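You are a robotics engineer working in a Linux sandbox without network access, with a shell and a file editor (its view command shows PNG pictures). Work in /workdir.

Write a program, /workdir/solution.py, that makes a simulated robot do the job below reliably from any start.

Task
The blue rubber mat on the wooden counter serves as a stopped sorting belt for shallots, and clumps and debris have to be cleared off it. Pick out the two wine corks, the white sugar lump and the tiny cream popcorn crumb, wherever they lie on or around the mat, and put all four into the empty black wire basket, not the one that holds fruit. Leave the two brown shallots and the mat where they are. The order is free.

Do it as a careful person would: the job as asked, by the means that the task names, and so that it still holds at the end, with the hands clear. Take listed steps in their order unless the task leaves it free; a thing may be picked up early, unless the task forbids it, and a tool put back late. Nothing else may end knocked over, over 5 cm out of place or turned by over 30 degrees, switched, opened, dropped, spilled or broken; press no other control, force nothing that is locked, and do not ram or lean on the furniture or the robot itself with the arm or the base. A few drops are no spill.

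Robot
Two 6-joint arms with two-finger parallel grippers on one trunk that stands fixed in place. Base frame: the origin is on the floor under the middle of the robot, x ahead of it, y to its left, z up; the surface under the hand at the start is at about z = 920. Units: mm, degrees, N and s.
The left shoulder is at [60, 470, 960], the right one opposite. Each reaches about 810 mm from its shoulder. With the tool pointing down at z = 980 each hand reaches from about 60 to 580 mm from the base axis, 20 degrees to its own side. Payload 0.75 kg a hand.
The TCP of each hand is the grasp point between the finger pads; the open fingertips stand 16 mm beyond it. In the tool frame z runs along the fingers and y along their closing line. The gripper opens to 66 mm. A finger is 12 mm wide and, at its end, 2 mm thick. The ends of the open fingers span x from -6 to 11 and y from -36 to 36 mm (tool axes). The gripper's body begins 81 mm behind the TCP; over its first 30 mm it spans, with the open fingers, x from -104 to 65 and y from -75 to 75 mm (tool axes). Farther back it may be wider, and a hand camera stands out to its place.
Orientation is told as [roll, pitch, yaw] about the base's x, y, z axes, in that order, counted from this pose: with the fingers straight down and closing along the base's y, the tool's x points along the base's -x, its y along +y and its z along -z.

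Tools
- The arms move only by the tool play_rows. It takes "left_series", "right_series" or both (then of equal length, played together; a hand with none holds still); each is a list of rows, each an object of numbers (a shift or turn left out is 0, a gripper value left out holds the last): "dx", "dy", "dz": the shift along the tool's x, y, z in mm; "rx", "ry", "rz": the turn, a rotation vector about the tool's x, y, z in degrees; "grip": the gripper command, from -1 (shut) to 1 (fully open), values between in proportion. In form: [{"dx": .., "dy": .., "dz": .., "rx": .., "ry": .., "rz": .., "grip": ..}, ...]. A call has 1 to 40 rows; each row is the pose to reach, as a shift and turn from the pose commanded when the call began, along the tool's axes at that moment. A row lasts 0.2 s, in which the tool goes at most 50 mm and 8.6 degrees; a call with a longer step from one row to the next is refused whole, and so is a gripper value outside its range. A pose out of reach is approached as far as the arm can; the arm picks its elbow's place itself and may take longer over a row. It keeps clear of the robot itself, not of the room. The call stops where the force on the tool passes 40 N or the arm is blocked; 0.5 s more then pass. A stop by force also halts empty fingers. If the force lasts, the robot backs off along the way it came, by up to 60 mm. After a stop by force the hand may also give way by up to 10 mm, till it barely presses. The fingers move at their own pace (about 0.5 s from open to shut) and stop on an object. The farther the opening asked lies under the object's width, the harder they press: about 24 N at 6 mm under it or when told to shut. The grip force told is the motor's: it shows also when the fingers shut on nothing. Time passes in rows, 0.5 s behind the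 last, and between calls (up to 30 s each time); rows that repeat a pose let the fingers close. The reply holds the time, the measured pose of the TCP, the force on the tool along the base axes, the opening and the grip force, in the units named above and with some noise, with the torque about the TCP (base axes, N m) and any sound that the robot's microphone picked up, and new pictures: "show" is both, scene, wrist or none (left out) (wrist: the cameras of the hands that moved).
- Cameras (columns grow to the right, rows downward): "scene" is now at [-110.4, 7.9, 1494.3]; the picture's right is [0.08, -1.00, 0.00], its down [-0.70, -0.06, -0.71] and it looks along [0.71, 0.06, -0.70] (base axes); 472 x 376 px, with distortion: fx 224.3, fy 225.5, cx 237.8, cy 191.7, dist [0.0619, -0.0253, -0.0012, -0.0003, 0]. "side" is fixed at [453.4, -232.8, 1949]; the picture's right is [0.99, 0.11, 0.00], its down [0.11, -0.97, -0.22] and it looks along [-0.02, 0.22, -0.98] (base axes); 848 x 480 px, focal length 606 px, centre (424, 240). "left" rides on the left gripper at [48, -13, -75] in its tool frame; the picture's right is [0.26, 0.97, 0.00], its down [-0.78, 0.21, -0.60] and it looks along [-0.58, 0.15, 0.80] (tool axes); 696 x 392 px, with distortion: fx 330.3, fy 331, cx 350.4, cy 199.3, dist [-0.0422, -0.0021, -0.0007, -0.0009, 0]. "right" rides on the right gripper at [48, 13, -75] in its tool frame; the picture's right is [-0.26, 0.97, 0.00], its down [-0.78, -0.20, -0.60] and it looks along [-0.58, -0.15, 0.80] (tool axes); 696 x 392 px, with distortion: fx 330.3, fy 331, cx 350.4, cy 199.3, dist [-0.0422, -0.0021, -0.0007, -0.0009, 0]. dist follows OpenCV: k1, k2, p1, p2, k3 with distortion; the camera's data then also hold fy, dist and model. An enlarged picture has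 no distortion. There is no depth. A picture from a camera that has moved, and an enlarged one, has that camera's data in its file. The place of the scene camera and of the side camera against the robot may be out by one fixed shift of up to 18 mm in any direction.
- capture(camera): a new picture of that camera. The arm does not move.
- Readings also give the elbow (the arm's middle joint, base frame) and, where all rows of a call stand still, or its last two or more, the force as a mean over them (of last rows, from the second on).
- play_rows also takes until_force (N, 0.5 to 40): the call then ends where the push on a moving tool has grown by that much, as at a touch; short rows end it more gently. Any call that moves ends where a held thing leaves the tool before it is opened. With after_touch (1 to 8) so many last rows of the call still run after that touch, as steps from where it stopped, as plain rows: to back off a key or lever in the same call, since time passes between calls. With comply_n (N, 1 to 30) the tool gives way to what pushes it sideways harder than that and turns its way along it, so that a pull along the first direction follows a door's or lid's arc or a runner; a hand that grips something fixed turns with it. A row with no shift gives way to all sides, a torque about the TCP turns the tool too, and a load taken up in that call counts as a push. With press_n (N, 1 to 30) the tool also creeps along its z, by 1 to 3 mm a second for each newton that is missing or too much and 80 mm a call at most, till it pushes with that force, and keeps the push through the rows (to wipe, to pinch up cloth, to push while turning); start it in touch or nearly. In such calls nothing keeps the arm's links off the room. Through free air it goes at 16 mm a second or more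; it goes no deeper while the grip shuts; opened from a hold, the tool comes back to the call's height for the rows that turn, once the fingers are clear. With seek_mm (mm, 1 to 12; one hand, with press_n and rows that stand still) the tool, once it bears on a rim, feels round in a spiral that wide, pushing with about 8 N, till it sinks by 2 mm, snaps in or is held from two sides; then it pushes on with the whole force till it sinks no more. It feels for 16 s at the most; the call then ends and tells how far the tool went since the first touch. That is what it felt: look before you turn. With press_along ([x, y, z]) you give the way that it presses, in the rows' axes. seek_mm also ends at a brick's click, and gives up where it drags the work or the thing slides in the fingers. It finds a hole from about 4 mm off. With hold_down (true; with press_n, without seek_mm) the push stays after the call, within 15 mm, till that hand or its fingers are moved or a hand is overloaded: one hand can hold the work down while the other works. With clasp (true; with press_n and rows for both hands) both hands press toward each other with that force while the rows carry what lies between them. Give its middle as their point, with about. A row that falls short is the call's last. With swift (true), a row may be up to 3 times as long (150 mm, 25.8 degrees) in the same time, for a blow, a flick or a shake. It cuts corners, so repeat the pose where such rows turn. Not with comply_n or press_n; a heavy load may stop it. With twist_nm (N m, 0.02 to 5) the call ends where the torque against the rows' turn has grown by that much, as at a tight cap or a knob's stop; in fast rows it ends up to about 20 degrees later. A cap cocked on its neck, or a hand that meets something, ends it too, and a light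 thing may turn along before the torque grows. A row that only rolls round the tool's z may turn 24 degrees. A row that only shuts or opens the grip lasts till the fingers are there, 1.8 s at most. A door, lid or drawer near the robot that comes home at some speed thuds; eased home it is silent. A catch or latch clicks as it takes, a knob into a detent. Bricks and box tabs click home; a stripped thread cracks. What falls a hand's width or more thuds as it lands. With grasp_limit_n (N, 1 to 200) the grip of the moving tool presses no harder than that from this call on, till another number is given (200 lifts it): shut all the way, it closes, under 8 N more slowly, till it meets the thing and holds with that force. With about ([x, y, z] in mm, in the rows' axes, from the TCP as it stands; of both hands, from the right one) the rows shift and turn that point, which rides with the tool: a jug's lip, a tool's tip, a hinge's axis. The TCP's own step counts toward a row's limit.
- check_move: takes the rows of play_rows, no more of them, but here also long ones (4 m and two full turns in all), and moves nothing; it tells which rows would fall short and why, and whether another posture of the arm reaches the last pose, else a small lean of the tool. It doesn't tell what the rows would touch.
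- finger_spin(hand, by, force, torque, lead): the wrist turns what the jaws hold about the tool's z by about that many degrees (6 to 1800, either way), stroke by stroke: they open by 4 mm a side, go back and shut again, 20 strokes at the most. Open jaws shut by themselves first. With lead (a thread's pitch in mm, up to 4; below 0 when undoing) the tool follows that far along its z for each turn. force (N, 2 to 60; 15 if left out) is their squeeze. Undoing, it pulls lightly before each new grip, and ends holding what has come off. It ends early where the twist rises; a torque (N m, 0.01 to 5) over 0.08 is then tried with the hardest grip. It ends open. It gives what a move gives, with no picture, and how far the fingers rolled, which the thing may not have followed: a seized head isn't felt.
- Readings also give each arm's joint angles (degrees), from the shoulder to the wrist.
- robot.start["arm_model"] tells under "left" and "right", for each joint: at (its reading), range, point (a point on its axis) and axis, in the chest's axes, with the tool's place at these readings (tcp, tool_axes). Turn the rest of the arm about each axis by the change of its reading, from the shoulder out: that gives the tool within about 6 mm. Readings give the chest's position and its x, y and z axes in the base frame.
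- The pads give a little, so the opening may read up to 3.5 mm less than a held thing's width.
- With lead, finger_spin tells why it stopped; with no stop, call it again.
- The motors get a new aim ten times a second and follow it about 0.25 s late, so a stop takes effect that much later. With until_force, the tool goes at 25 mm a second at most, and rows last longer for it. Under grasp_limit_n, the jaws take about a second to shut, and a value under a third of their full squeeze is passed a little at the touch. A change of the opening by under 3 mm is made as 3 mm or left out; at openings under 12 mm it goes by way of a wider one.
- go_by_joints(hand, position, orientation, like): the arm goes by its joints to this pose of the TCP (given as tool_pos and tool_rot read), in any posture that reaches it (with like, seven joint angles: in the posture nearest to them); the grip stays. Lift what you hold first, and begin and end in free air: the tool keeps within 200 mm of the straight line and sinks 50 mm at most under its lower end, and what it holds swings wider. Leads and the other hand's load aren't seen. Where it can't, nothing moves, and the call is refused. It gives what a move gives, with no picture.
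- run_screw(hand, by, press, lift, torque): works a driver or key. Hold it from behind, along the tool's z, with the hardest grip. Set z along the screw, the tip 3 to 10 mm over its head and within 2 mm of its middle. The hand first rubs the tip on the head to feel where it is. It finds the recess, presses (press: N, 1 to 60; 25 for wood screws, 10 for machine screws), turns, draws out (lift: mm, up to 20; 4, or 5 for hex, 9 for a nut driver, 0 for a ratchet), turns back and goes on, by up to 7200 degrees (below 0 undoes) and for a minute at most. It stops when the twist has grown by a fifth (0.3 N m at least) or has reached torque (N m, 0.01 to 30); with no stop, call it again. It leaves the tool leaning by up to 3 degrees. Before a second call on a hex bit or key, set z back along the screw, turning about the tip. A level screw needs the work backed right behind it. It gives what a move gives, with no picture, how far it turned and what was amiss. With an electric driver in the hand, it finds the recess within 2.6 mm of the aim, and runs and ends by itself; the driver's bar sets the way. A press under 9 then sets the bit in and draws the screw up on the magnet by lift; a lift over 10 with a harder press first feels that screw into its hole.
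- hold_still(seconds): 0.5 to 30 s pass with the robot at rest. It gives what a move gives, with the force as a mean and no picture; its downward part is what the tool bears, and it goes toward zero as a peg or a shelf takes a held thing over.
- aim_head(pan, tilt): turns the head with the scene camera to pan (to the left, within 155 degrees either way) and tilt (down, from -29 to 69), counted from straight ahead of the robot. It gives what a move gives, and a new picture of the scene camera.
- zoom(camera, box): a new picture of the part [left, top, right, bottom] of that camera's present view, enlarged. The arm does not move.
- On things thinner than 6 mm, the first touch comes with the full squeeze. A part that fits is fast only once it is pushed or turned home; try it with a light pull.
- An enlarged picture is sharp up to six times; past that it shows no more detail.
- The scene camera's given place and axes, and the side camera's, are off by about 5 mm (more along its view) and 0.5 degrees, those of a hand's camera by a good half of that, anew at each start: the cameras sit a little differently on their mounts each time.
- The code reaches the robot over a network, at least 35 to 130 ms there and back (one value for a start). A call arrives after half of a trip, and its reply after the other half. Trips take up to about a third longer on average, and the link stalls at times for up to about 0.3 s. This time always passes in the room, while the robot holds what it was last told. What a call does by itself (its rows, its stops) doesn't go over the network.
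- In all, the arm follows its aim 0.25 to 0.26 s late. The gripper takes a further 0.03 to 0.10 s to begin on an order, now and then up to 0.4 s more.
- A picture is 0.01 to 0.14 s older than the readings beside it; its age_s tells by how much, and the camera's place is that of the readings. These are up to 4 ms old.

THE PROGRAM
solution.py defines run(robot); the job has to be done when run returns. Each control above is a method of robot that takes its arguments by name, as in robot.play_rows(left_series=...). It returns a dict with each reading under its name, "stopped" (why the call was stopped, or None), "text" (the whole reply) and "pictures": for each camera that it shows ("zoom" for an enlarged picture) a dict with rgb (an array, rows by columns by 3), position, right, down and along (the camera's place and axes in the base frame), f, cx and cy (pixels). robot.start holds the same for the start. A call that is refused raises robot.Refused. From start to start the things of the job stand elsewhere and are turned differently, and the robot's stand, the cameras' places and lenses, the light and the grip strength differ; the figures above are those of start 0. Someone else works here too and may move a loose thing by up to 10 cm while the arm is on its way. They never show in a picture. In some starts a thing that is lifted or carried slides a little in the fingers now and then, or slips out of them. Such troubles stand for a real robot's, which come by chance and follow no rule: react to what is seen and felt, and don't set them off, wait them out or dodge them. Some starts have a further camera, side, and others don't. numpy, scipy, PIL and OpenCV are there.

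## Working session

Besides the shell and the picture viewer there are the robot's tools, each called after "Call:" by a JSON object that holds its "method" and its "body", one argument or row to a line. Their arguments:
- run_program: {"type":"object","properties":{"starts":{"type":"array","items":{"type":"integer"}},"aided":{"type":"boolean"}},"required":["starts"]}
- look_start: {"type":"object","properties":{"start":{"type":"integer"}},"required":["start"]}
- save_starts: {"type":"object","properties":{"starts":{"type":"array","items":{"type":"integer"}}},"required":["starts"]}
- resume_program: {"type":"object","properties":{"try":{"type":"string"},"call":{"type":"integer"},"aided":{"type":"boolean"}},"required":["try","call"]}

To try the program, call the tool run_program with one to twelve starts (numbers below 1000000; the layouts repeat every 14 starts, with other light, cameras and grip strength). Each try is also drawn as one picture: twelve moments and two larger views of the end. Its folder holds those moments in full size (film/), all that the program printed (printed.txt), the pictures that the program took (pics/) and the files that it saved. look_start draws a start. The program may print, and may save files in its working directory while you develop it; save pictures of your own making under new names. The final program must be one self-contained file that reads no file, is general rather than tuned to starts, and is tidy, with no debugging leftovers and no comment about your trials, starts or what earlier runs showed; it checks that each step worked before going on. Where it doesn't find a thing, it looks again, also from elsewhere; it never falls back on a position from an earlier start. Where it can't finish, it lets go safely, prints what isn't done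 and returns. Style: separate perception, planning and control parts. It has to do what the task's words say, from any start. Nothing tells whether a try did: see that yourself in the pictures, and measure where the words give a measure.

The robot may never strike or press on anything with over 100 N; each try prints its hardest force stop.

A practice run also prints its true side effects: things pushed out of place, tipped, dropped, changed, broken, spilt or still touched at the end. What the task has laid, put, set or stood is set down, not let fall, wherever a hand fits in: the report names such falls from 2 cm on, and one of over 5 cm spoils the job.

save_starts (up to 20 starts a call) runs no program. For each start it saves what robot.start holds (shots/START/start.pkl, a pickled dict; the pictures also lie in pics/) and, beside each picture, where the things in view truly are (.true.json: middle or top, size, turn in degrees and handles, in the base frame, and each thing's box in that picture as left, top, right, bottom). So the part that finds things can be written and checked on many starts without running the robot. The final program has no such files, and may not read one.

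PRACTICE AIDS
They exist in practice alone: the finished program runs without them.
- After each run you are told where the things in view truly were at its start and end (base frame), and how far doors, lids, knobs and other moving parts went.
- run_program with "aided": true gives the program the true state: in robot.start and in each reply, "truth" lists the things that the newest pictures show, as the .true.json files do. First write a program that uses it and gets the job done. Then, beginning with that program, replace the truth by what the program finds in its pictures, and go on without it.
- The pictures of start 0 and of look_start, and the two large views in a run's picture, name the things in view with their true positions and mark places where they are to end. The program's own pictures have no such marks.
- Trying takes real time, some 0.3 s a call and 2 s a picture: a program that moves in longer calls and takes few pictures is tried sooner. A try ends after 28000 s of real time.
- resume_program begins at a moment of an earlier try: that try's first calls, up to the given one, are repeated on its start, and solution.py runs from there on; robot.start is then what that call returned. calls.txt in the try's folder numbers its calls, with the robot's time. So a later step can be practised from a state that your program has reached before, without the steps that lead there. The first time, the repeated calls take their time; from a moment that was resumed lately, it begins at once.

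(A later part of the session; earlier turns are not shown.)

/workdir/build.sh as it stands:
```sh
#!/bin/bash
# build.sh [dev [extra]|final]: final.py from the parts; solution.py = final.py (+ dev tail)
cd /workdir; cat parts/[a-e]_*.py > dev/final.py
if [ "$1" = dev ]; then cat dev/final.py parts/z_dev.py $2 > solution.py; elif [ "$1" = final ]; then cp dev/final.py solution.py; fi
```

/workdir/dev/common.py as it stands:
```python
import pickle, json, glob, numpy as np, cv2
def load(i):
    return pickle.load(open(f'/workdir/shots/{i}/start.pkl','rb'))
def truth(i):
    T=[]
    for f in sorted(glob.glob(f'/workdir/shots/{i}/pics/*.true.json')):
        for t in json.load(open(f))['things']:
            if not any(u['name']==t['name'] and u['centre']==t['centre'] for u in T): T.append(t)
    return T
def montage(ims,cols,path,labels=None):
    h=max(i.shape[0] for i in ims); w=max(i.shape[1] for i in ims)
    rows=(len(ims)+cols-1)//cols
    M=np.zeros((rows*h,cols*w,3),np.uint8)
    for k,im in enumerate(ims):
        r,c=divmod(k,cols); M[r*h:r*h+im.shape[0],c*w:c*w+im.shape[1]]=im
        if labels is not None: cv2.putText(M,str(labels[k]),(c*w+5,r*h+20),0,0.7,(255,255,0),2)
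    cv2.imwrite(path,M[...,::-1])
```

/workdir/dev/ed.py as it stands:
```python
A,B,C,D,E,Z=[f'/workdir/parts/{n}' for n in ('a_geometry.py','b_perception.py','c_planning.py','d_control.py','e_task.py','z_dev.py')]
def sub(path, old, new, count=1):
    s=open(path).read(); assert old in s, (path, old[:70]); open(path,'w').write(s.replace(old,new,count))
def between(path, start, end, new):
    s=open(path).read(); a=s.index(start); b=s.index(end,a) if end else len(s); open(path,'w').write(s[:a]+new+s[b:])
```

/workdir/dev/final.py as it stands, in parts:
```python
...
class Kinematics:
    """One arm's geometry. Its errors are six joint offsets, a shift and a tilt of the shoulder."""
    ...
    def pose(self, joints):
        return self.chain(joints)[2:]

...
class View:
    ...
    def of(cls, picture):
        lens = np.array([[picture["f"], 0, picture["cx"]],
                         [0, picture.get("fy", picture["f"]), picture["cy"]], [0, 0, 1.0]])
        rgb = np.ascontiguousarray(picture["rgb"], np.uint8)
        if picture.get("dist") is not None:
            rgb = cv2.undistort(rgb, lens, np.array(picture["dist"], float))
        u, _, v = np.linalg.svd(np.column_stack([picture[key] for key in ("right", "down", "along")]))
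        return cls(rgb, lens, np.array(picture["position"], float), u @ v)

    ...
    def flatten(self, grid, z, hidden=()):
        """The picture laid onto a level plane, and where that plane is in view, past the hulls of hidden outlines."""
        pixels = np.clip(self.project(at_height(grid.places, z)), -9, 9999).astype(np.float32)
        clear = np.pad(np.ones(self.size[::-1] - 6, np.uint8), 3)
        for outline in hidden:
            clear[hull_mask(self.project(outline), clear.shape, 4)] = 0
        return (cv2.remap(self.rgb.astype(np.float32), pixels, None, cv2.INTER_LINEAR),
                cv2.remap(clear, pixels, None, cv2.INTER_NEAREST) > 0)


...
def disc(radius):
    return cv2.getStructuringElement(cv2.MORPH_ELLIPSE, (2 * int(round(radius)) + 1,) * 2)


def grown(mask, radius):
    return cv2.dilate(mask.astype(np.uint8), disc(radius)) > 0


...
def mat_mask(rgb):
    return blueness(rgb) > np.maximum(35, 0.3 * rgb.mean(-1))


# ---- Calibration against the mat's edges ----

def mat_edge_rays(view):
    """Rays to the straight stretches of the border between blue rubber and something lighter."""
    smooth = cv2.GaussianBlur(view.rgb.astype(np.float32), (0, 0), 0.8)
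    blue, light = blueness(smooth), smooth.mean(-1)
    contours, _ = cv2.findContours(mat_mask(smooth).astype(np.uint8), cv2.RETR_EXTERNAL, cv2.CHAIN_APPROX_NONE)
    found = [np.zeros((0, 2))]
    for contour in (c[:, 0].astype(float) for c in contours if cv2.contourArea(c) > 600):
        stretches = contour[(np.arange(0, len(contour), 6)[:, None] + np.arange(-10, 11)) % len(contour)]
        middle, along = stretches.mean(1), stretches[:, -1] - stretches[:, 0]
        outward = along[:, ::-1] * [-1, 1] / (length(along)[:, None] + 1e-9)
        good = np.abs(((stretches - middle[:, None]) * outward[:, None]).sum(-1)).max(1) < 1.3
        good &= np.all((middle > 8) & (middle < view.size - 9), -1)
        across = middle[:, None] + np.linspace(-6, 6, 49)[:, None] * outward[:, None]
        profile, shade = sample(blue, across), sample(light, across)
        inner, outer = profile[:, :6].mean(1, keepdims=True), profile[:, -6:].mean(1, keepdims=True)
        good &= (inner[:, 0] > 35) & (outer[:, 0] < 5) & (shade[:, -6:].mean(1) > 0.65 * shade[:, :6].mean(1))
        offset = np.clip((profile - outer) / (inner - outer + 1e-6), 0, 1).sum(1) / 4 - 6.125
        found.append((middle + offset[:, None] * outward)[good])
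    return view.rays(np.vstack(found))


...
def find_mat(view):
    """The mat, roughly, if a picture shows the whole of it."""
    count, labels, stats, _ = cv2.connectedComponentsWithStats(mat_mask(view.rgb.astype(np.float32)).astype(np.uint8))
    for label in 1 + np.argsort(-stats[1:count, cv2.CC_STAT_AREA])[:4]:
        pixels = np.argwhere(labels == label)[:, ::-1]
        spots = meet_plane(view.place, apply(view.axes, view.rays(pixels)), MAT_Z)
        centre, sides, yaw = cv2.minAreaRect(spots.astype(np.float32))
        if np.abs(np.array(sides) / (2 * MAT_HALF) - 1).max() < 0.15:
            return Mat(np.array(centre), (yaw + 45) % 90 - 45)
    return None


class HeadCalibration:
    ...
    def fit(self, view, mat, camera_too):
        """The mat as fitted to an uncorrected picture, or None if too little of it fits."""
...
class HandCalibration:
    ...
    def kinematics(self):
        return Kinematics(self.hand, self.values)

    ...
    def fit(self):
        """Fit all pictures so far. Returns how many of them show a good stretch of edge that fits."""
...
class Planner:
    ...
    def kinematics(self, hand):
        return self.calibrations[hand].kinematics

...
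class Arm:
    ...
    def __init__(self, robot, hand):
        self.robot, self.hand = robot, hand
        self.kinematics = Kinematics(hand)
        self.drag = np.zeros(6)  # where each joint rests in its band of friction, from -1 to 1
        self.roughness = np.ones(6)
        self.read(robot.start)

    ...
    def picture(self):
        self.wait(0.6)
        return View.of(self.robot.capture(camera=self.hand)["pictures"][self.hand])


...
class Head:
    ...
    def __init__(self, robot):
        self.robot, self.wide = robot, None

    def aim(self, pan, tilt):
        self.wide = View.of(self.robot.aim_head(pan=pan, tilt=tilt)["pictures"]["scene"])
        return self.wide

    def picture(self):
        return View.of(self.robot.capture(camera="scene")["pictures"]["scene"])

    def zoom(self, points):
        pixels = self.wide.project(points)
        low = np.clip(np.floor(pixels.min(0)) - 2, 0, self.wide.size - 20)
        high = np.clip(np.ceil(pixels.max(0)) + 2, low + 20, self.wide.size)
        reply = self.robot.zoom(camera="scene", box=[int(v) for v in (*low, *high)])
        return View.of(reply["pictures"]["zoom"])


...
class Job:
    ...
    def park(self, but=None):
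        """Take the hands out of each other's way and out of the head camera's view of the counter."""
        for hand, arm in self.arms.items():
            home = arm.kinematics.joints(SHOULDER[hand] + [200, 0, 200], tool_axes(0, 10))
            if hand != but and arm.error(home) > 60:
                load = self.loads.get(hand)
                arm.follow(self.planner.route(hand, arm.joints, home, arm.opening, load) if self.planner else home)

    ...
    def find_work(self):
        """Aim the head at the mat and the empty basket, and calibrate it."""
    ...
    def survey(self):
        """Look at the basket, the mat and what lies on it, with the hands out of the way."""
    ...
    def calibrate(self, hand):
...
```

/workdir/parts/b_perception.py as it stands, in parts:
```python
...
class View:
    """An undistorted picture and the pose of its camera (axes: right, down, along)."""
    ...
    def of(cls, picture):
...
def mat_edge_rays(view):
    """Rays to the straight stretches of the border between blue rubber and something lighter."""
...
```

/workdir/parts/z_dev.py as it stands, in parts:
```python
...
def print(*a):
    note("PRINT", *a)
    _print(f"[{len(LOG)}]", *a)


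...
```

Call:
{"method": "save_starts", "body": {
  "starts": [1040,1041,1042,1043,1044,1045,1046,1047,1048,1049,1050,1051,1052,1053,1054,1055,1056,1057,1058,1059]
}}

```text
shots/1040: start.pkl, pics/000_scene.true.json, pics/000_right.true.json, pics/000_left.true.json, pics/000_side.true.json
shots/1041: start.pkl, pics/000_scene.true.json, pics/000_right.true.json, pics/000_left.true.json, pics/000_side.true.json
shots/1042: start.pkl, pics/000_scene.true.json, pics/000_right.true.json, pics/000_left.true.json, pics/000_side.true.json
shots/1043: start.pkl, pics/000_scene.true.json, pics/000_right.true.json, pics/000_left.true.json, pics/000_side.true.json
shots/1044: start.pkl, pics/000_scene.true.json, pics/000_right.true.json, pics/000_left.true.json, pics/000_side.true.json
shots/1045: start.pkl, pics/000_scene.true.json, pics/000_right.true.json, pics/000_left.true.json, pics/000_side.true.json
shots/1046: start.pkl, pics/000_scene.true.json, pics/000_right.true.json, pics/000_left.true.json, pics/000_side.true.json
shots/1047: start.pkl, pics/000_scene.true.json, pics/000_right.true.json, pics/000_left.true.json, pics/000_side.true.json
shots/1048: start.pkl, pics/000_scene.true.json, pics/000_right.true.json, pics/000_left.true.json, pics/000_side.true.json
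shots/1049: start.pkl, pics/000_scene.true.json, pics/000_right.true.json, pics/000_left.true.json, pics/000_side.true.json
shots/1050: start.pkl, pics/000_scene.true.json, pics/000_right.true.json, pics/000_left.true.json, pics/000_side.true.json
shots/1051: start.pkl, pics/000_scene.true.json, pics/000_right.true.json, pics/000_left.true.json, pics/000_side.true.json
shots/1052: start.pkl, pics/000_scene.true.json, pics/000_right.true.json, pics/000_left.true.json, pics/000_side.true.json
shots/1053: start.pkl, pics/000_scene.true.json, pics/000_right.true.json, pics/000_left.true.json, pics/000_side.true.json
shots/1054: start.pkl, pics/000_scene.true.json, pics/000_right.true.json, pics/000_left.true.json, pics/000_side.true.json
shots/1055: start.pkl, pics/000_scene.true.json, pics/000_right.true.json, pics/000_left.true.json, pics/000_side.true.json
shots/1056: start.pkl, pics/000_scene.true.json, pics/000_right.true.json, pics/000_left.true.json, pics/000_side.true.json
shots/1057: start.pkl, pics/000_scene.true.json, pics/000_right.true.json, pics/000_left.true.json, pics/000_side.true.json
shots/1058: start.pkl, pics/000_scene.true.json, pics/000_right.true.json, pics/000_left.true.json, pics/000_side.true.json
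shots/1059: start.pkl, pics/000_scene.true.json, pics/000_right.true.json, pics/000_left.true.json, pics/000_side.true.json
```

```bash
cd /workdir/dev; export OMP_NUM_THREADS=1 OPENBLAS_NUM_THREADS=1; cat > cast.py <<'E'
import json,glob,cv2,numpy as np,os
from final import *
np.set_printoptions(precision=2,suppress=True,linewidth=200)
def loadpic(f):
    d=json.load(open(f[:-4]+'.json')); d['rgb']=cv2.imread(f)[...,::-1].copy(); return d
def stat(rgb):
    rgb=rgb.astype(np.float32); m=mat_mask(rgb)
    m=cv2.morphologyEx(m.astype(np.uint8),cv2.MORPH_OPEN,disc(4))>0
    if m.sum()<2000: return None
    ring=grown(m,14)&~grown(m,5)&(rgb.mean(-1)>0.8*np.median(rgb[m].mean(-1)))&(rgb.max(-1)<252)
    if ring.sum()<200: return None
    w=rgb[ring]; mm=rgb[m&(rgb.max(-1)<252)]
    if len(mm)<200: return None
    return np.r_[np.median(np.log(w[:,[0,2]]/w[:,1:2]),0),np.median(w[:,1]),np.median(np.log((mm[:,[0,2]]+1)/mm[:,1:2]),0),np.median(mm[:,1])]
if __name__=='__main__':
  for run in sorted(glob.glob('/workdir/runs/0*')):
    if int(os.path.basename(run)[:3]) not in (9,10,14,17,19): continue
    line=os.path.basename(run).ljust(12)
    for cam in ('zoom','left','right'):
        S=[s for s in (stat(cv2.imread(f)[...,::-1]) for f in sorted(glob.glob(run+f'/pics/*_{cam}.png'))[:8]) if s is not None]
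        S=np.array(S); m=np.median(S,0)
        line+=f' | {cam[0]} w {m[0]:5.2f} {m[1]:5.2f} ±{S[:,0].std():.2f} {m[2]:3.0f} m {m[3]:5.2f} {m[4]:4.2f} {m[5]:3.0f}'
    print(line)
E
python3 cast.py
```

```text
009_start19  | z w  0.08 -0.06 ±0.01 172 m -0.92 0.18 163 | l w  0.05 -0.06 ±0.03 201 m -1.01 0.19 192 | r w  0.07 -0.05 ±0.02 182 m -0.87 0.17 169
009_start22  | z w  0.07 -0.06 ±0.01 190 m -0.92 0.18 187 | l w  0.06 -0.03 ±0.03 182 m -0.97 0.22 170 | r w  0.07 -0.06 ±0.01 183 m -0.88 0.17 167
009_start23  | z w  0.04 -0.03 ±0.01 208 m -0.91 0.16 194 | l w  0.02 -0.01 ±0.01 190 m -1.02 0.20 170 | r w  0.03 -0.02 ±0.01 199 m -0.93 0.20 172
009_start29  | z w  0.08 -0.07 ±0.02 180 m -0.91 0.18 164 | l w  0.10 -0.03 ±0.01 200 m -0.92 0.22 172 | r w  0.06 -0.05 ±0.01 198 m -0.87 0.17 168
010_start31  | z w  0.05 -0.04 ±0.01 196 m -0.91 0.18 175 | l w  0.07 -0.05 ±0.04 196 m -0.93 0.18 186 | r w  0.04 -0.04 ±0.01 208 m -0.86 0.16 180
010_start32  | z w  0.08 -0.07 ±0.02 190 m -0.92 0.19 170 | l w  0.11 -0.08 ±0.03 162 m -0.94 0.19 141 | r w  0.07 -0.04 ±0.02 202 m -0.86 0.17 187
010_start34  | z w  0.08 -0.06 ±0.01 210 m -0.89 0.15 190 | l w  0.02 -0.03 ±0.03 207 m -1.02 0.22 190 | r w  0.09 -0.07 ±0.01 188 m -0.86 0.15 196
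010_start35  | z w  0.15 -0.14 ±0.01 186 m -0.80 0.09 181 | l w  0.07 -0.07 ±0.03 166 m -0.94 0.15 154 | r w  0.06 -0.05 ±0.01 206 m -0.87 0.15 201
010_start38  | z w  0.09 -0.09 ±0.01 184 m -0.90 0.13 181 | l w  0.09 -0.07 ±0.03 178 m -0.97 0.17 165 | r w  0.09 -0.05 ±0.01 194 m -0.85 0.15 184
010_start39  | z w  0.09 -0.08 ±0.01 164 m -0.90 0.15 160 | l w  0.10 -0.05 ±0.03 186 m -0.93 0.18 174 | r w  0.04 -0.05 ±0.01 191 m -0.90 0.16 170
010_start40  | z w  0.07 -0.10 ±0.01 214 m -0.92 0.14 202 | l w  0.06 -0.08 ±0.01 210 m -0.96 0.15 191 | r w  0.09 -0.07 ±0.01 205 m -0.85 0.15 179
010_start41  | z w  0.07 -0.05 ±0.01 212 m -0.91 0.16 202 | l w  0.08 -0.04 ±0.04 200 m -0.96 0.18 184 | r w  0.04 -0.04 ±0.01 205 m -0.90 0.19 172
010_start42  | z w  0.12 -0.07 ±0.01 191 m -0.88 0.17 185 | l w  0.08 -0.05 ±0.03 180 m -0.96 0.20 160 | r w  0.11 -0.06 ±0.01 200 m -0.84 0.15 189
010_start44  | z w  0.06 -0.05 ±0.01 204 m -0.91 0.17 198 | l w  0.08 -0.07 ±0.04 196 m -0.93 0.16 180 | r w  0.08 -0.06 ±0.01 188 m -0.86 0.17 166
010_start47  | z w  0.08 -0.08 ±0.01 184 m -0.89 0.16 173 | l w  0.08 -0.07 ±0.03 191 m -0.96 0.17 182 | r w  0.02 -0.04 ±0.00 194 m -0.92 0.17 171
010_start50  | z w  0.10 -0.07 ±0.01 202 m -0.87 0.15 204 | l w  0.10 -0.04 ±0.03 197 m -0.92 0.22 194 | r w  0.08 -0.04 ±0.01 207 m -0.86 0.20 195
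014_start58  | z w  0.07 -0.09 ±0.01 174 m -0.91 0.15 166 | l w  0.10 -0.09 ±0.03 196 m -0.91 0.15 197 | r w  0.05 -0.05 ±0.01 192 m -0.87 0.16 180
014_start60  | z w  0.10 -0.09 ±0.02 187 m -0.93 0.18 173 | l w  0.06 -0.07 ±0.03 199 m -0.99 0.19 172 | r w  0.08 -0.07 ±0.01 201 m -0.86 0.16 181
014_start61  | z w  0.07 -0.06 ±0.01 210 m -0.88 0.15 202 | l w  0.07 -0.07 ±0.03 197 m -0.97 0.18 202 | r w  0.05 -0.05 ±0.01 209 m -0.85 0.15 195
014_start64  | z w  0.09 -0.05 ±0.01 198 m -0.90 0.18 196 | l w  0.09 -0.05 ±0.04 176 m -0.94 0.19 176 | r w  0.07 -0.06 ±0.01 203 m -0.85 0.16 180
017_start70  | z w  0.09 -0.07 ±0.01 176 m -0.95 0.19 169 | l w  0.13 -0.08 ±0.03 178 m -0.94 0.19 163 | r w  0.06 -0.06 ±0.01 190 m -0.90 0.18 174
017_start72  | z w  0.11 -0.03 ±0.01 169 m -0.90 0.20 164 | l w  0.06 -0.02 ±0.03 198 m -0.98 0.24 188 | r w  0.10 -0.04 ±0.01 192 m -0.86 0.18 177
017_start74  | z w  0.06 -0.06 ±0.01 194 m -0.92 0.15 184 | l w  0.08 -0.06 ±0.03 192 m -0.98 0.18 198 | r w  0.04 -0.02 ±0.00 211 m -0.88 0.16 200
017_start75  | z w  0.07 -0.09 ±0.01 190 m -0.91 0.17 181 | l w  0.10 -0.08 ±0.03 178 m -0.95 0.18 166 | r w  0.04 -0.04 ±0.01 208 m -0.89 0.19 187
017_start78  | z w  0.06 -0.05 ±0.01 190 m -0.92 0.16 184 | l w  0.04  0.01 ±0.03 181 m -1.00 0.23 176 | r w  0.05 -0.02 ±0.01 196 m -0.89 0.20 183
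017_start83  | z w  0.10 -0.09 ±0.01 205 m -0.89 0.14 192 | l w  0.05 -0.04 ±0.04 188 m -1.00 0.20 158 | r w  0.10 -0.07 ±0.01 188 m -0.84 0.15 176
019_start85  | z w  0.09 -0.06 ±0.01 184 m -0.90 0.17 170 | l w  0.09 -0.05 ±0.01 196 m -0.92 0.17 172 | r w  0.06 -0.05 ±0.01 207 m -0.86 0.15 176
019_start86  | z w  0.14 -0.09 ±0.01 186 m -0.85 0.16 179 | l w  0.12 -0.08 ±0.03 182 m -0.89 0.18 171 | r w  0.08 -0.06 ±0.01 184 m -0.86 0.17 171
019_start87  | z w  0.06 -0.08 ±0.01 182 m -0.91 0.13 164 | l w  0.10 -0.08 ±0.04 198 m -0.91 0.15 181 | r w  0.05 -0.04 ±0.01 208 m -0.86 0.16 183
019_start89  | z w  0.12 -0.07 ±0.01 204 m -0.82 0.15 204 | l w  0.05 -0.01 ±0.03 206 m -0.97 0.21 192 | r w  0.06 -0.04 ±0.01 212 m -0.86 0.15 201
019_start90  | z w  0.06 -0.05 ±0.01 211 m -0.92 0.16 191 | l w  0.09 -0.05 ±0.03 193 m -0.95 0.18 182 | r w  0.07 -0.06 ±0.01 197 m -0.90 0.16 183
019_start91  | z w  0.15 -0.08 ±0.01 178 m -0.81 0.15 170 | l w  0.12 -0.06 ±0.03 185 m -0.90 0.17 176 | r w  0.03 -0.02 ±0.01 215 m -0.89 0.18 193
019_start92  | z w  0.09 -0.04 ±0.01 199 m -0.86 0.15 196 | l w  0.09 -0.06 ±0.03 202 m -0.92 0.15 197 | r w  0.04 -0.01 ±0.01 194 m -0.89 0.21 174
019_start93  | z w  0.09 -0.07 ±0.01 210 m -0.88 0.17 194 | l w  0.09 -0.11 ±0.01 190 m -0.97 0.14 167 | r w  0.06 -0.07 ±0.01 209 m -0.89 0.15 186
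019_start94  | z w  0.09 -0.06 ±0.01 202 m -0.90 0.16 204 | l w  0.10 -0.05 ±0.03 192 m -0.94 0.17 188 | r w  0.10 -0.05 ±0.02 174 m -0.88 0.16 184
019_start95  | z w  0.06 -0.05 ±0.01 187 m -0.95 0.19 184 | l w  0.09 -0.05 ±0.04 175 m -0.96 0.16 167 | r w -0.06  0.01 ±0.00 201 m -1.02 0.23 188
019_start96  | z w  0.07 -0.05 ±0.01 188 m -0.90 0.18 173 | l w  0.07 -0.06 ±0.01 212 m -0.93 0.17 188 | r w  0.06 -0.05 ±0.01 198 m -0.86 0.17 178
019_start97  | z w  0.06 -0.08 ±0.01 202 m -0.91 0.15 184 | l w  0.05 -0.06 ±0.04 213 m -0.98 0.19 198 | r w  0.06 -0.06 ±0.02 200 m -0.87 0.15 188
```

```bash
cd /workdir/dev; export OMP_NUM_THREADS=1 OPENBLAS_NUM_THREADS=1; python3 - <<'E'
from cast import *
from common import montage
R={c:[] for c in ('scene','left','side')}
ids=list(range(20))+list(range(1000,1060))
for i in ids:
    for c in R:
        f=f'/workdir/shots/{i}/pics/000_{c}.png'
        if not os.path.exists(f): continue
        rgb=cv2.imread(f)[...,::-1]; s=stat(rgb)
        if s is None: print('none',i,c); continue
        m=cv2.erode(mat_mask(rgb.astype(np.float32)).astype(np.uint8),disc(3))>0
        g=rgb[...,1].astype(np.float32); noise=np.median(np.abs(g-cv2.medianBlur(g,3))[m]) ; noise=np.abs(g-cv2.blur(g,(3,3)))[m]; 
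        R[c].append(np.r_[i,s,np.percentile(noise,60),len(mat_edge_rays(View.of(loadpic(f))))])
for c in R:
    a=np.array(R[c]); print(c,len(a))
    for k,n in enumerate(('wR','wB','wG','mR','mB','mG','noise','edges'),1):
        o=np.argsort(a[:,k]); print(' ',n,'med %.2f'%np.median(a[:,k]),'low',[(int(a[j,0]),round(float(a[j,k]),2)) for j in o[:4]],'high',[(int(a[j,0]),round(float(a[j,k]),2)) for j in o[-4:]])
ims=[cv2.resize(cv2.imread(f'/workdir/shots/{i}/pics/000_right.png')[...,::-1],(174,98),interpolation=cv2.INTER_AREA) for i in ids]
montage(ims,10,'/workdir/dev/view/m.png',None)
E
```

```text
scene 80
  wR med 0.06 low [(1020, -0.03), (1040, -0.0), (1031, 0.01), (1001, 0.02)] high [(1054, 0.12), (1036, 0.12), (9, 0.13), (1042, 0.14)]
  wB med -0.05 low [(1042, -0.18), (1050, -0.11), (1035, -0.1), (10, -0.1)] high [(1038, -0.01), (1003, -0.01), (1044, -0.01), (1020, 0.0)]
  wG med 205.00 low [(1029, 161.0), (1047, 176.0), (1057, 178.0), (1016, 180.0)] high [(1056, 225.0), (1048, 231.0), (1034, 232.0), (1031, 240.0)]
  mR med -0.89 low [(1001, -1.0), (1020, -0.98), (1038, -0.98), (1040, -0.95)] high [(1042, -0.81), (1009, -0.8), (1059, -0.79), (9, -0.75)]
  mB med 0.17 low [(9, 0.08), (16, 0.1), (10, 0.12), (1000, 0.12)] high [(1013, 0.23), (1040, 0.24), (1001, 0.24), (1038, 0.25)]
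  mG med 185.00 low [(1029, 150.0), (1013, 155.0), (1057, 155.0), (1006, 157.0)] high [(1059, 208.0), (1010, 209.0), (1042, 210.0), (1000, 214.0)]
  noise med 1.33 low [(10, 0.78), (1006, 0.78), (18, 0.89), (12, 0.89)] high [(1019, 2.0), (7, 2.11), (1027, 2.11), (1, 2.33)]
  edges med 29.50 low [(1020, 9.0), (1036, 17.0), (18, 19.0), (1026, 19.0)] high [(1001, 42.0), (10, 43.0), (1005, 43.0), (1033, 49.0)]
left 80
  wR med 0.09 low [(1019, -0.01), (8, 0.02), (1031, 0.02), (10, 0.02)] high [(1007, 0.14), (1005, 0.14), (1022, 0.15), (14, 0.15)]
  wB med -0.06 low [(1022, -0.14), (1046, -0.13), (14, -0.12), (1050, -0.12)] high [(1044, 0.03), (1032, 0.03), (1019, 0.03), (1047, 0.05)]
  wG med 171.50 low [(1038, 141.0), (8, 143.0), (1058, 144.0), (1003, 146.0)] high [(1048, 201.0), (1018, 203.0), (3, 206.0), (1034, 226.0)]
  mR med -1.02 low [(1031, -1.18), (10, -1.17), (1019, -1.14), (1032, -1.13)] high [(1037, -0.94), (1002, -0.93), (16, -0.93), (1048, -0.92)]
  mB med 0.21 low [(14, 0.16), (1046, 0.17), (1022, 0.17), (17, 0.17)] high [(11, 0.25), (1003, 0.26), (1031, 0.26), (1015, 0.26)]
  mG med 147.50 low [(8, 116.0), (10, 119.0), (1003, 125.0), (1026, 125.0)] high [(1025, 171.0), (14, 172.0), (3, 176.0), (1034, 191.0)]
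  noise med 0.89 low [(0, 0.56), (1000, 0.56), (1022, 0.56), (1025, 0.56)] high [(1040, 1.67), (1043, 1.67), (1037, 1.78), (1008, 1.78)]
  edges med 83.00 low [(1010, 0.0), (16, 0.0), (1019, 0.0), (1052, 7.0)] high [(1013, 114.0), (1023, 116.0), (1049, 116.0), (1, 122.0)]
side 80
  wR med 0.07 low [(1033, -0.03), (1035, -0.01), (1036, 0.01), (19, 0.02)] high [(13, 0.12), (1002, 0.13), (1016, 0.13), (10, 0.17)]
  wB med -0.05 low [(3, -0.13), (1022, -0.11), (1016, -0.11), (10, -0.1)] high [(1029, -0.02), (1013, 0.0), (1033, 0.01), (1036, 0.01)]
  wG med 205.50 low [(1039, 167.0), (1015, 168.0), (1024, 168.0), (1057, 170.0)] high [(1056, 226.0), (1020, 228.0), (16, 230.0), (19, 233.0)]
  mR med -0.96 low [(1035, -1.07), (1029, -1.06), (1008, -1.05), (1031, -1.05)] high [(1045, -0.89), (1009, -0.88), (1030, -0.88), (1054, -0.86)]
  mB med 0.18 low [(1030, 0.1), (3, 0.12), (1009, 0.13), (1034, 0.13)] high [(1033, 0.24), (1039, 0.24), (11, 0.24), (1029, 0.25)]
  mG med 184.00 low [(1015, 141.0), (1057, 142.0), (1039, 143.0), (1008, 145.0)] high [(1056, 205.0), (16, 212.0), (1030, 213.0), (3, 213.0)]
  noise med 1.33 low [(1046, 0.78), (11, 0.89), (1038, 0.89), (1001, 0.89)] high [(1025, 2.22), (1032, 2.22), (2, 2.22), (1027, 2.67)]
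  edges med 82.00 low [(1033, 20.0), (1020, 45.0), (16, 48.0), (1052, 48.0)] high [(7, 113.0), (1004, 115.0), (1045, 120.0), (1055, 120.0)]
```

View /workdir/dev/view/m.png

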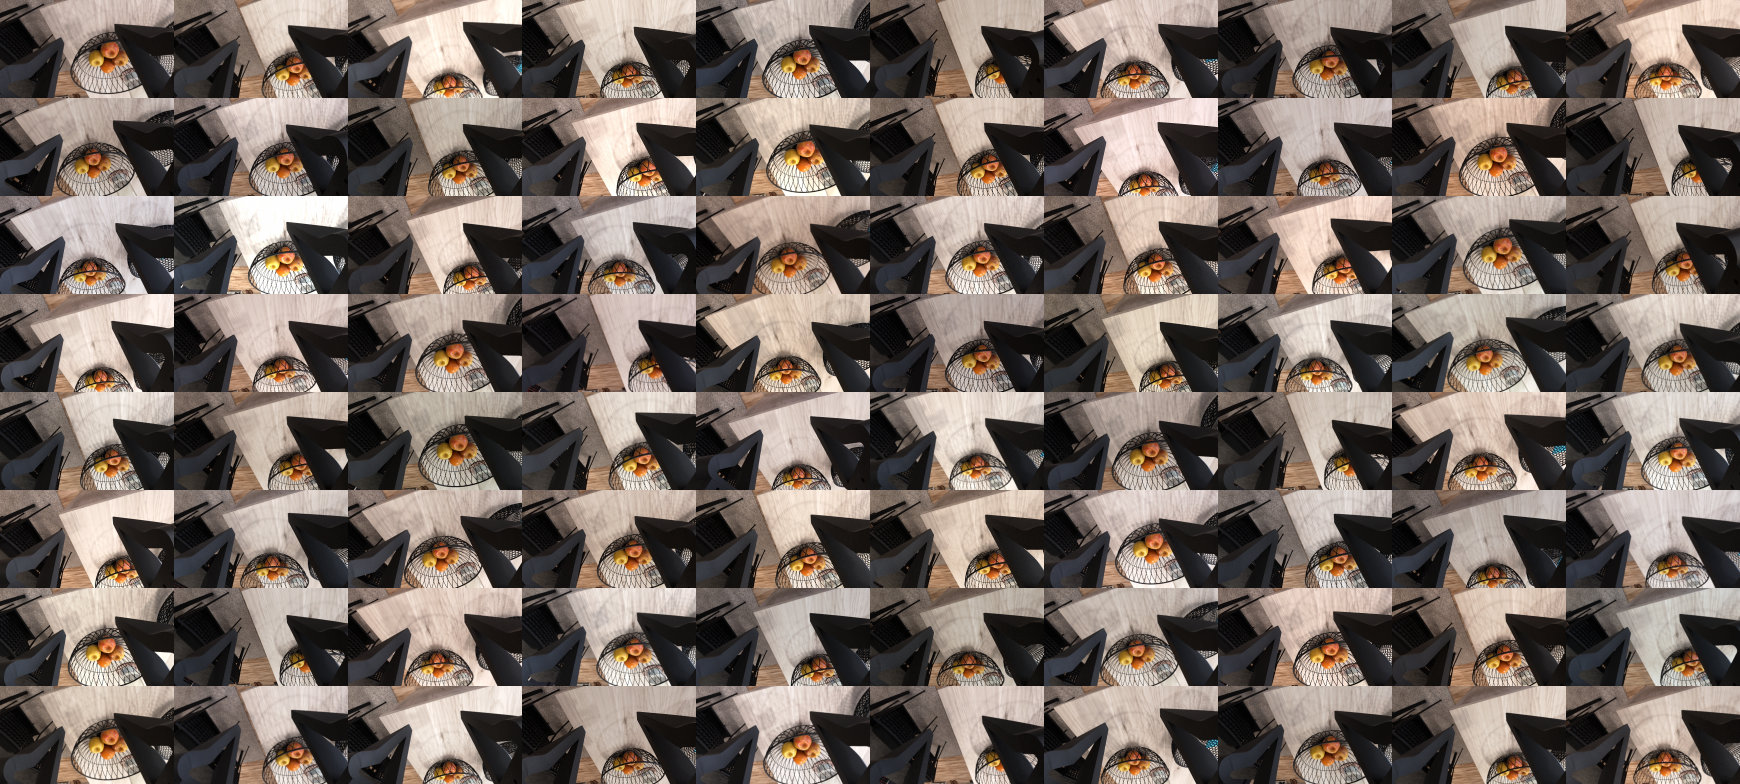

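```bash
cd /workdir/dev; export OMP_NUM_THREADS=1 OPENBLAS_NUM_THREADS=1; sed -n 45,140p ../parts/z_dev.py; cat > cast2.py <<'E'
from cast import *
WOOD=np.array([1.075,1,0.945])
def tint(rgb,pct):
    rgb=rgb.astype(np.float32)
    rubber=cv2.morphologyEx(mat_mask(rgb).astype(np.uint8),cv2.MORPH_OPEN,disc(4))>0
    if rubber.sum()<2000: return None
    b=rgb[grown(rubber,14)&~grown(rubber,5)]/WOOD
    b=b[(b.min(-1)>pct*np.median(rgb[rubber][:,1]))&(b.min(-1)>0.75*b.max(-1))&((b*WOOD).max(-1)<252)]
    if len(b)<200: return None
    return np.median(np.log(b[:,[0,2]]/b[:,1:2]),0)
if __name__=='__main__':
  for pct in (0.7,0.85,0.95):
    D={c:[] for c in ('scene','zoom','left','right')};M={c:[] for c in D};N={c:0 for c in D}
    for run in sorted(glob.glob('/workdir/runs/01[79]*')):
        ref={}
        for cam in ('zoom','scene','left','right'):
            S=[tint(cv2.imread(f)[...,::-1],pct) for f in sorted(glob.glob(run+f'/pics/*_{cam}.png'))[:14]]
            N[cam]+=sum(s is None for s in S)
            S=np.array([s for s in S if s is not None]); ref[cam]=np.median(S,0); M[cam].append(ref[cam])
            D[cam]+=list(S-ref['zoom' if cam=='scene' else cam])
    for c in D: print(pct,c,'none',N[c],'of',N[c]+len(D[c]),'median',np.median(M[c],0),'dev mean',np.mean(D[c],0),'std',np.std(D[c],0),'max',np.abs(D[c]).max(0))
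E
python3 cast2.py
```

```text
def tell(t):
    return f"{t.kind[:5]}{'' if t.shape.usual else '*'}({t.foot[0]:.0f},{t.foot[1]:.0f} y{t.yaw % 180:.0f} s{t.score:.2f})"


def tell_reach(r):
    if r is None:
        return None
    return (f"{r.hand} {tell(r.load.thing)} yaw {r.load.yaw:.0f} lean {r.load.lean:.0f} open {r.opening:.0f} "
            f"bend {r.path[:, 2].min() - 11.3:.0f} cost {r.cost:.1f}")


def after(cls, name, say):
    f = getattr(cls, name)
    @functools.wraps(f)
    def g(self, *a, **k):
        r = f(self, *a, **k)
        s = say(self, r, *a, **k)
        if s is not None:
            note(name, s)
        return r
    setattr(cls, name, g)


def before(cls, name, say):
    f = getattr(cls, name)
    @functools.wraps(f)
    def g(self, *a, **k):
        note(">" + name, say(self, *a, **k))
        return f(self, *a, **k)
    setattr(cls, name, g)


def err(arm, goal):
    return arm.kinematics.pose(arm.joints)[0] - arm.kinematics.pose(goal)[0]


_find = find_things
SEEN = []
def find_things(top, region, expected=()):
    r = _find(top, region, expected)
    SEEN.append(dict(n=len(LOG), cls=type(top).__name__, place=top.view.place, axes=top.view.axes, centre=top.grid.places.mean((0, 1)),
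                     mat=(JOB[0].world.mat.centre, JOB[0].world.mat.yaw), basket=JOB[0].world.basket,
                     found=[(SHAPES.index(t.shape), t.foot, t.yaw, t.score) for t in r]))
    note("found", type(top).__name__[:6], " ".join(map(tell, r)))
    return r
after(World, "see_basket", lambda s, r, *a: "STORED " + " ".join(map(tell, s.stored)))
before(Job, "search", lambda s: s.world.missing)
after(Job, "survey", lambda s, r, *a, **k: "MAP " + " ".join(map(tell, s.world.loose)) + " | stored " + " ".join(map(tell, s.world.stored)))
after(Job, "find_work", lambda s, r: f"{s.world.mat} basket {s.world.basket} fruit {s.world.fruit} head {s.head_calibration.values}")
after(Job, "sight_basket", lambda s, r, around, reach: f"{r[0]} {r[1]:.2f} from {around}" if r[1] < 0.45 or length(r[0] - around) > 2.5 else None)
after(Job, "calibrate", lambda s, r, h: f"{h} {s.calibrations[h].values} good {s.calibrations[h].fit()}/{len(s.calibrations[h].sightings)}")
before(Job, "line_up", lambda s, r: tell_reach(r))
after(Planner, "next_transfer", lambda s, r, *a: r and f"taker {r.taker} cost {r.cost:.1f} diff {r.difficulty:.1f}")
after(Planner, "lift", lambda s, r, reach: "upright" if r is not reach.path else "BACK")
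after(Arm, "approach", lambda s, r, p, t: f"{s.hand} err {err(s, p[-1])} joints {s.joints - p[-1]} force {LOG[-1][s.hand + '_force']}")
after(Arm, "grip", lambda s, r, *a, **k: f"{s.hand} {a} width {s.opening} force {LOG[-1][s.hand + '_grasp_force']}")
after(Arm, "follow", lambda s, r, p, *a, **k: f"{s.hand} to {s.kinematics.pose(np.atleast_2d(p)[-1])[0]} err {err(s, np.atleast_2d(p)[-1])} F {LOG[-1][s.hand + '_force']} w {s.opening}")
_approach = Arm.approach
JOB = []
def approach(self, path, tolerance):
    job = JOB[0]
    f = __import__("sys")._getframe(1)
    r = f.f_locals.get("reach")
    if r is not None:
        note("REACH", tell_reach(r), "tcp", job.planner.kinematics(self.hand).pose(path[-1])[0])
    result = _approach(self, path, tolerance)
    if DEV_PICTURES:
        job.head.zoom(job.planner.kinematics(self.hand).pose(path[-1])[0] + np.array([[-50, -50, -20], [50, 50, 60], [50, -50, 60], [-50, 50, -20]]))
        self.robot.capture(camera=self.hand)
    return result
Arm.approach = approach
DEV_PICTURES = False


def run(robot):
    t0 = time.process_time()
    try:
        job = Job(Recorder(robot))
        JOB.append(job)
        job.run()
    except Exception:
        note(traceback.format_exc())
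        _print(traceback.format_exc()[-900:])
    _print("cpu %.0f s, robot time %.0f s, calls %d" % (time.process_time() - t0, NOW[0], len(LOG)))
    open("log.txt", "w").write("\n".join(LINES) + "\n")
    pickle.dump(LOG, open("log.pkl", "wb"))
    pickle.dump(SEEN, open("seen.pkl", "wb"))
0.7 scene none 0 of 36 median [-0.  0.] dev mean [-0.01  0.01] std [0.01 0.01] max [0.03 0.03]
0.7 zoom none 0 of 242 median [ 0.01 -0.  ] dev mean [0. 0.] std [0.01 0.01] max [0.03 0.03]
0.7 left none 0 of 181 median [0.01 0.  ] dev mean [ 0. -0.] std [0.02 0.02] max [0.1  0.09]
0.7 right none 18 of 248 median [-0.01  0.01] dev mean [ 0. -0.] std [0.01 0.01] max [0.04 0.04]
0.85 scene none 0 of 36 median [-0.01  0.01] dev mean [-0.01  0.01] std [0.01 0.01] max [0.03 0.03]
0.85 zoom none 0 of 242 median [ 0. -0.] dev mean [0. 0.] std [0.01 0.01] max [0.03 0.02]
0.85 left none 0 of 181 median [0.01 0.  ] dev mean [ 0.01 -0.  ] std [0.02 0.02] max [0.09 0.08]
0.85 right none 18 of 248 median [-0.01  0.01] dev mean [0. 0.] std [0.01 0.01] max [0.04 0.04]
0.95 scene none 0 of 36 median [-0.01  0.01] dev mean [-0.01  0.01] std [0.01 0.01] max [0.02 0.03]
0.95 zoom none 0 of 242 median [-0. -0.] dev mean [0. 0.] std [0.01 0.01] max [0.03 0.02]
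0.95 left none 0 of 181 median [0.   0.01] dev mean [ 0. -0.] std [0.02 0.02] max [0.09 0.08]
0.95 right none 18 of 248 median [-0.02  0.02] dev mean [0. 0.] std [0.01 0.01] max [0.03 0.04]
```

```bash
cd /workdir/dev; cp final.py final_019.py; python3 - <<'E'
from ed import *
sub(B,'''        rgb = np.ascontiguousarray(picture["rgb"], np.uint8)
''','''        rgb = np.ascontiguousarray(picture["rgb"], np.float32)
''')
sub(B,"cv2.remap(self.rgb.astype(np.float32), pixels","cv2.remap(self.rgb, pixels")
sub(B,"cv2.GaussianBlur(view.rgb.astype(np.float32), (0, 0), 0.8)","cv2.GaussianBlur(view.rgb, (0, 0), 0.8)")
sub(B,"mat_mask(view.rgb.astype(np.float32)).astype(np.uint8)","mat_mask(view.rgb).astype(np.uint8)")
sub(B,'''# ---- Calibration against the mat's edges ----
''','''class ColourBalance:
    """Takes one camera's colour cast out of its pictures, going by the pale wood that borders the mat."""
    WOOD = np.array([1.075, 1, 0.945])

    def __init__(self):
        self.casts = []

    def learn(self, rgb):
        rubber = cv2.morphologyEx(mat_mask(rgb).astype(np.uint8), cv2.MORPH_OPEN, disc(4)) > 0
        if rubber.sum() > 2000:
            border = rgb[grown(rubber, 14) & ~grown(rubber, 5) & (rgb.max(-1) < 252)] / self.WOOD
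            wood = border[border.min(-1) > np.maximum(0.85 * np.median(rgb[rubber, 1]), 0.72 * border.max(-1))]
            if len(wood) > 200:
                self.casts.append(np.median(wood / wood[:, 1:2], 0))

    def view(self, picture):
        view = View.of(picture)
        self.learn(view.rgb)
        cast = np.median(self.casts or [np.ones(3)], 0).astype(np.float32)
        return replace(view, rgb=np.minimum(view.rgb * cast.max() / cast, 255))


# ---- Calibration against the mat's edges ----
''')
sub(B,"good &= (inner[:, 0] > 35) & (outer[:, 0] < 5) & (shade[:, -6:].mean(1) > 0.65 * shade[:, :6].mean(1))",
"""good &= (inner[:, 0] > 35) & (outer[:, 0] < 0.1 * inner[:, 0])
        good &= shade[:, -6:].mean(1) > 0.65 * shade[:, :6].mean(1)""")
sub(D,"""        self.kinematics = Kinematics(hand)
        self.drag =""","""        self.kinematics, self.balance = Kinematics(hand), ColourBalance()
        self.drag =""")
sub(D,"""return View.of(self.robot.capture(camera=self.hand)["pictures"][self.hand])""","""return self.balance.view(self.robot.capture(camera=self.hand)["pictures"][self.hand])""")
sub(D,"self.robot, self.wide = robot, None","self.robot, self.balance, self.wide = robot, ColourBalance(), None")
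sub(D,"self.wide = View.of(self.robot.aim_head","self.wide = self.balance.view(self.robot.aim_head")
sub(D,"""return View.of(self.robot.capture(camera="scene")""","""return self.balance.view(self.robot.capture(camera="scene")""")
sub(D,"""return View.of(reply["pictures"]["zoom"])""","""return self.balance.view(reply["pictures"]["zoom"])""")
E
cd ..; ./build.sh dev; cd dev; cat > replay.py <<'E'
# replay the first stage of dev runs with made-up colour casts and exposure
import sys,pickle,glob,importlib,numpy as np,cv2,os
from multiprocessing import Pool
np.set_printoptions(precision=1,suppress=True,linewidth=200)
def tinted(p,g):
    p=dict(p); a=p['rgb'].astype(np.float32); sat=(a>=254)
    out=a*g[:3]
    if len(g)>3: out=255*(np.clip(out,0,255)/255)**g[3]
    p['rgb']=np.clip(out,0,255).astype(np.uint8); return p
class Fake:
    class Refused(Exception): pass
    def __init__(s,L,g): s.L,s.i,s.g=L,0,np.array(g); s.start=s.get()
    def get(s):
        d=dict(s.L[s.i]); d['pictures']={c:tinted(p,s.g) for c,p in d['pictures'].items()}; return d
    def __getattr__(s,name):
        def call(**kw):
            if name=='play_rows' and s.L[s.i+1]['call']!=name: return s.last
            while True:
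                s.i+=1
                if s.L[s.i]['call']==name: break
                if s.i>70: raise RuntimeError('derailed')
            d=s.get()
            if 'left_tool_pos' in d: s.last=d
            return d
        return call
def one(a):
    mod,run,g=a; F=importlib.import_module(mod)
    L=pickle.load(open(run+'/log.pkl','rb'))[:90]
    job=F.Job(Fake(L,g))
    try:
        job.park(); job.find_work(); job.survey(); head=[(t.kind,t.foot.copy(),t.score) for t in job.world.loose]
        out={'head':head,'basket':job.world.basket.copy(),'fruit':job.world.fruit}
        for h in F.HANDS:
            job.calibrate(h); out[h]=[(t.kind,t.foot.copy(),t.score) for t in job.world.loose]
            out[h+'cal']=job.calibrations[h].kinematics.pose(job.arms[h].joints)[0]; out[h+'n']=job.calibrations[h].fit()
        return out
    except Exception as e: return repr(e)
def diff(a,b):
    s=[]
    for k,p,sc in a:
        m=[(np.linalg.norm(p-q),t) for kk,q,t in b if kk==k]
        if not m or min(m)[0]>8: s.append(f'LOST {k}')
        elif min(m)[1]<0.75 and k!='shallot': s.append(f'weak {k} {min(m)[1]:.2f}')
    for k,p,sc in b:
        if not any(kk==k and np.linalg.norm(p-q)<8 for kk,q,_ in a) and k!='shallot': s.append(f'extra {k} {sc:.2f}')
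    return s
if __name__=='__main__':
    mod=sys.argv[1]; runs=sorted(glob.glob('/workdir/runs/01[47]_*'))
    G=[(1,1,1),(.88,1,1.08),(1.1,1,.88),(1.08,1,1.08),(.92,1,.92),(.7,.7,.7),(1.25,1.25,1.25),(1.05,1.2,1.3),(1.3,1.2,1.05),(1,1,1,.8),(1,1,1,1.25)]
    with Pool(os.cpu_count()) as P:
        base=P.map(one,[('final_019',r,(1,1,1)) for r in runs])
        for g in G:
            R=P.map(one,[(mod,r,g) for r in runs]); print('==',g)
            for r,b,x in zip(runs,base,R):
                if isinstance(x,str) or isinstance(b,str): print('  ',r[-11:],x if isinstance(x,str) else 'base '+b); continue
                notes=[f'{k}:{d}' for k in ('head','left','right') if (d:=diff(b[k],x[k]))]
                notes+=[f'{h} off {d:.1f} n{x[h+"n"]}' for h in ('left','right') if (d:=np.linalg.norm(x[h+'cal']-b[h+'cal']))>1 or x[h+'n']<5]
                if np.linalg.norm(x['basket']-b['basket'])>2: notes.append('basket')
                if x['fruit'] is None or np.linalg.norm(x['fruit']-b['fruit'])>25: notes.append(f'fruit {x["fruit"]} {b["fruit"]}')
                if notes: print('  ',r[-11:],*notes)
E
export OMP_NUM_THREADS=1 OPENBLAS_NUM_THREADS=1; nproc; time timeout 570 python3 replay.py final
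```

```text
1
== (1, 1, 1)
   014_start58 left:['extra sugar lump 0.58']
   017_start75 left:['weak popcorn crumb 0.74'] right:['weak sugar lump 0.71']
   017_start78 right:['weak sugar lump 0.73']
== (0.88, 1, 1.08)
   014_start58 left:['extra sugar lump 0.59']
   017_start75 left:['weak popcorn crumb 0.74'] right:['weak sugar lump 0.72']
   017_start78 right:['weak sugar lump 0.73']
   017_start83 right:['weak popcorn crumb 0.60']
== (1.1, 1, 0.88)
   014_start61 right:['weak sugar lump 0.75']
   017_start75 left:['weak popcorn crumb 0.74'] right:['weak sugar lump 0.72']
   017_start78 right:['weak sugar lump 0.73']
== (1.08, 1, 1.08)
   014_start58 left:['extra sugar lump 0.61']
   014_start61 right:['weak sugar lump 0.75']
   017_start70 left:['weak cork 0.74']
   017_start75 left:['weak popcorn crumb 0.74'] right:['weak sugar lump 0.72']
   017_start78 right:['weak sugar lump 0.72']
== (0.92, 1, 0.92)
   014_start58 left:['extra sugar lump 0.56']
   017_start75 left:['weak popcorn crumb 0.74'] right:['weak sugar lump 0.71']
   017_start78 right:['weak sugar lump 0.73']
== (0.7, 0.7, 0.7)
   014_start58 left:['extra sugar lump 0.58'] fruit [ 767.9 -524.9] [ 721.5 -495.8]
   017_start72 fruit [ 788.3 -509.3] [ 741.7 -476.6]
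   017_start75 left:['weak popcorn crumb 0.74'] right:['weak sugar lump 0.72']
   017_start78 right:['weak sugar lump 0.73']
== (1.25, 1.25, 1.25)
   014_start58 left:['extra sugar lump 0.71']
   014_start61 right:['weak sugar lump 0.75', 'LOST shallot', 'extra cork 0.78'] right off 1.0 n5
   014_start64 right off 1.3 n6
   017_start74 left:['weak popcorn crumb 0.74']
   017_start75 left:['weak popcorn crumb 0.68'] right:['weak sugar lump 0.72', 'extra popcorn crumb 0.58'] right off 1.6 n6
   017_start78 right:['weak sugar lump 0.72'] right off 1.1 n6
== (1.05, 1.2, 1.3)
   014_start58 left:['extra sugar lump 0.69']
   014_start61 right:['weak sugar lump 0.73', 'LOST shallot', 'extra cork 0.78']
   014_start64 left off 1.0 n6
   017_start72 left:['weak cork 0.73']
   017_start74 left:['weak popcorn crumb 0.75']
   017_start75 left:['weak popcorn crumb 0.68'] right:['weak sugar lump 0.72', 'extra popcorn crumb 0.57'] right off 1.6 n6
   017_start78 right:['weak sugar lump 0.72'] right off 1.2 n6
== (1.3, 1.2, 1.05)
   014_start60 right:['extra sugar lump 0.57']
   014_start61 right:['weak sugar lump 0.74', 'LOST shallot', 'extra cork 0.79'] right off 1.5 n5
   014_start64 right off 1.4 n6
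   017_start74 left:['weak popcorn crumb 0.72'] left off 1.0 n6
   017_start75 left:['weak popcorn crumb 0.74'] right:['weak sugar lump 0.74', 'extra popcorn crumb 0.61'] right off 1.4 n6
   017_start78 right:['weak sugar lump 0.73']
   017_start83 right:['LOST shallot', 'extra cork 0.76'] right off 1.2 n6
== (1, 1, 1, 0.8)
   014_start58 left:['extra sugar lump 0.62']
   017_start70 left:['weak cork 0.73']
   017_start75 left:['weak popcorn crumb 0.74'] right:['weak sugar lump 0.74']
   017_start78 right:['weak sugar lump 0.73']
   017_start83 right:['weak popcorn crumb 0.63']
== (1, 1, 1, 1.25)
   014_start61 right:['weak sugar lump 0.73']
   014_start64 right:['extra popcorn crumb 0.57']
   017_start74 right:['weak cork 0.71']
   017_start75 left:['weak popcorn crumb 0.73'] right:['weak sugar lump 0.70']
   017_start78 right:['weak sugar lump 0.71']
real	9m20.555s
user	15m28.445s
sys	0m35.209s
```

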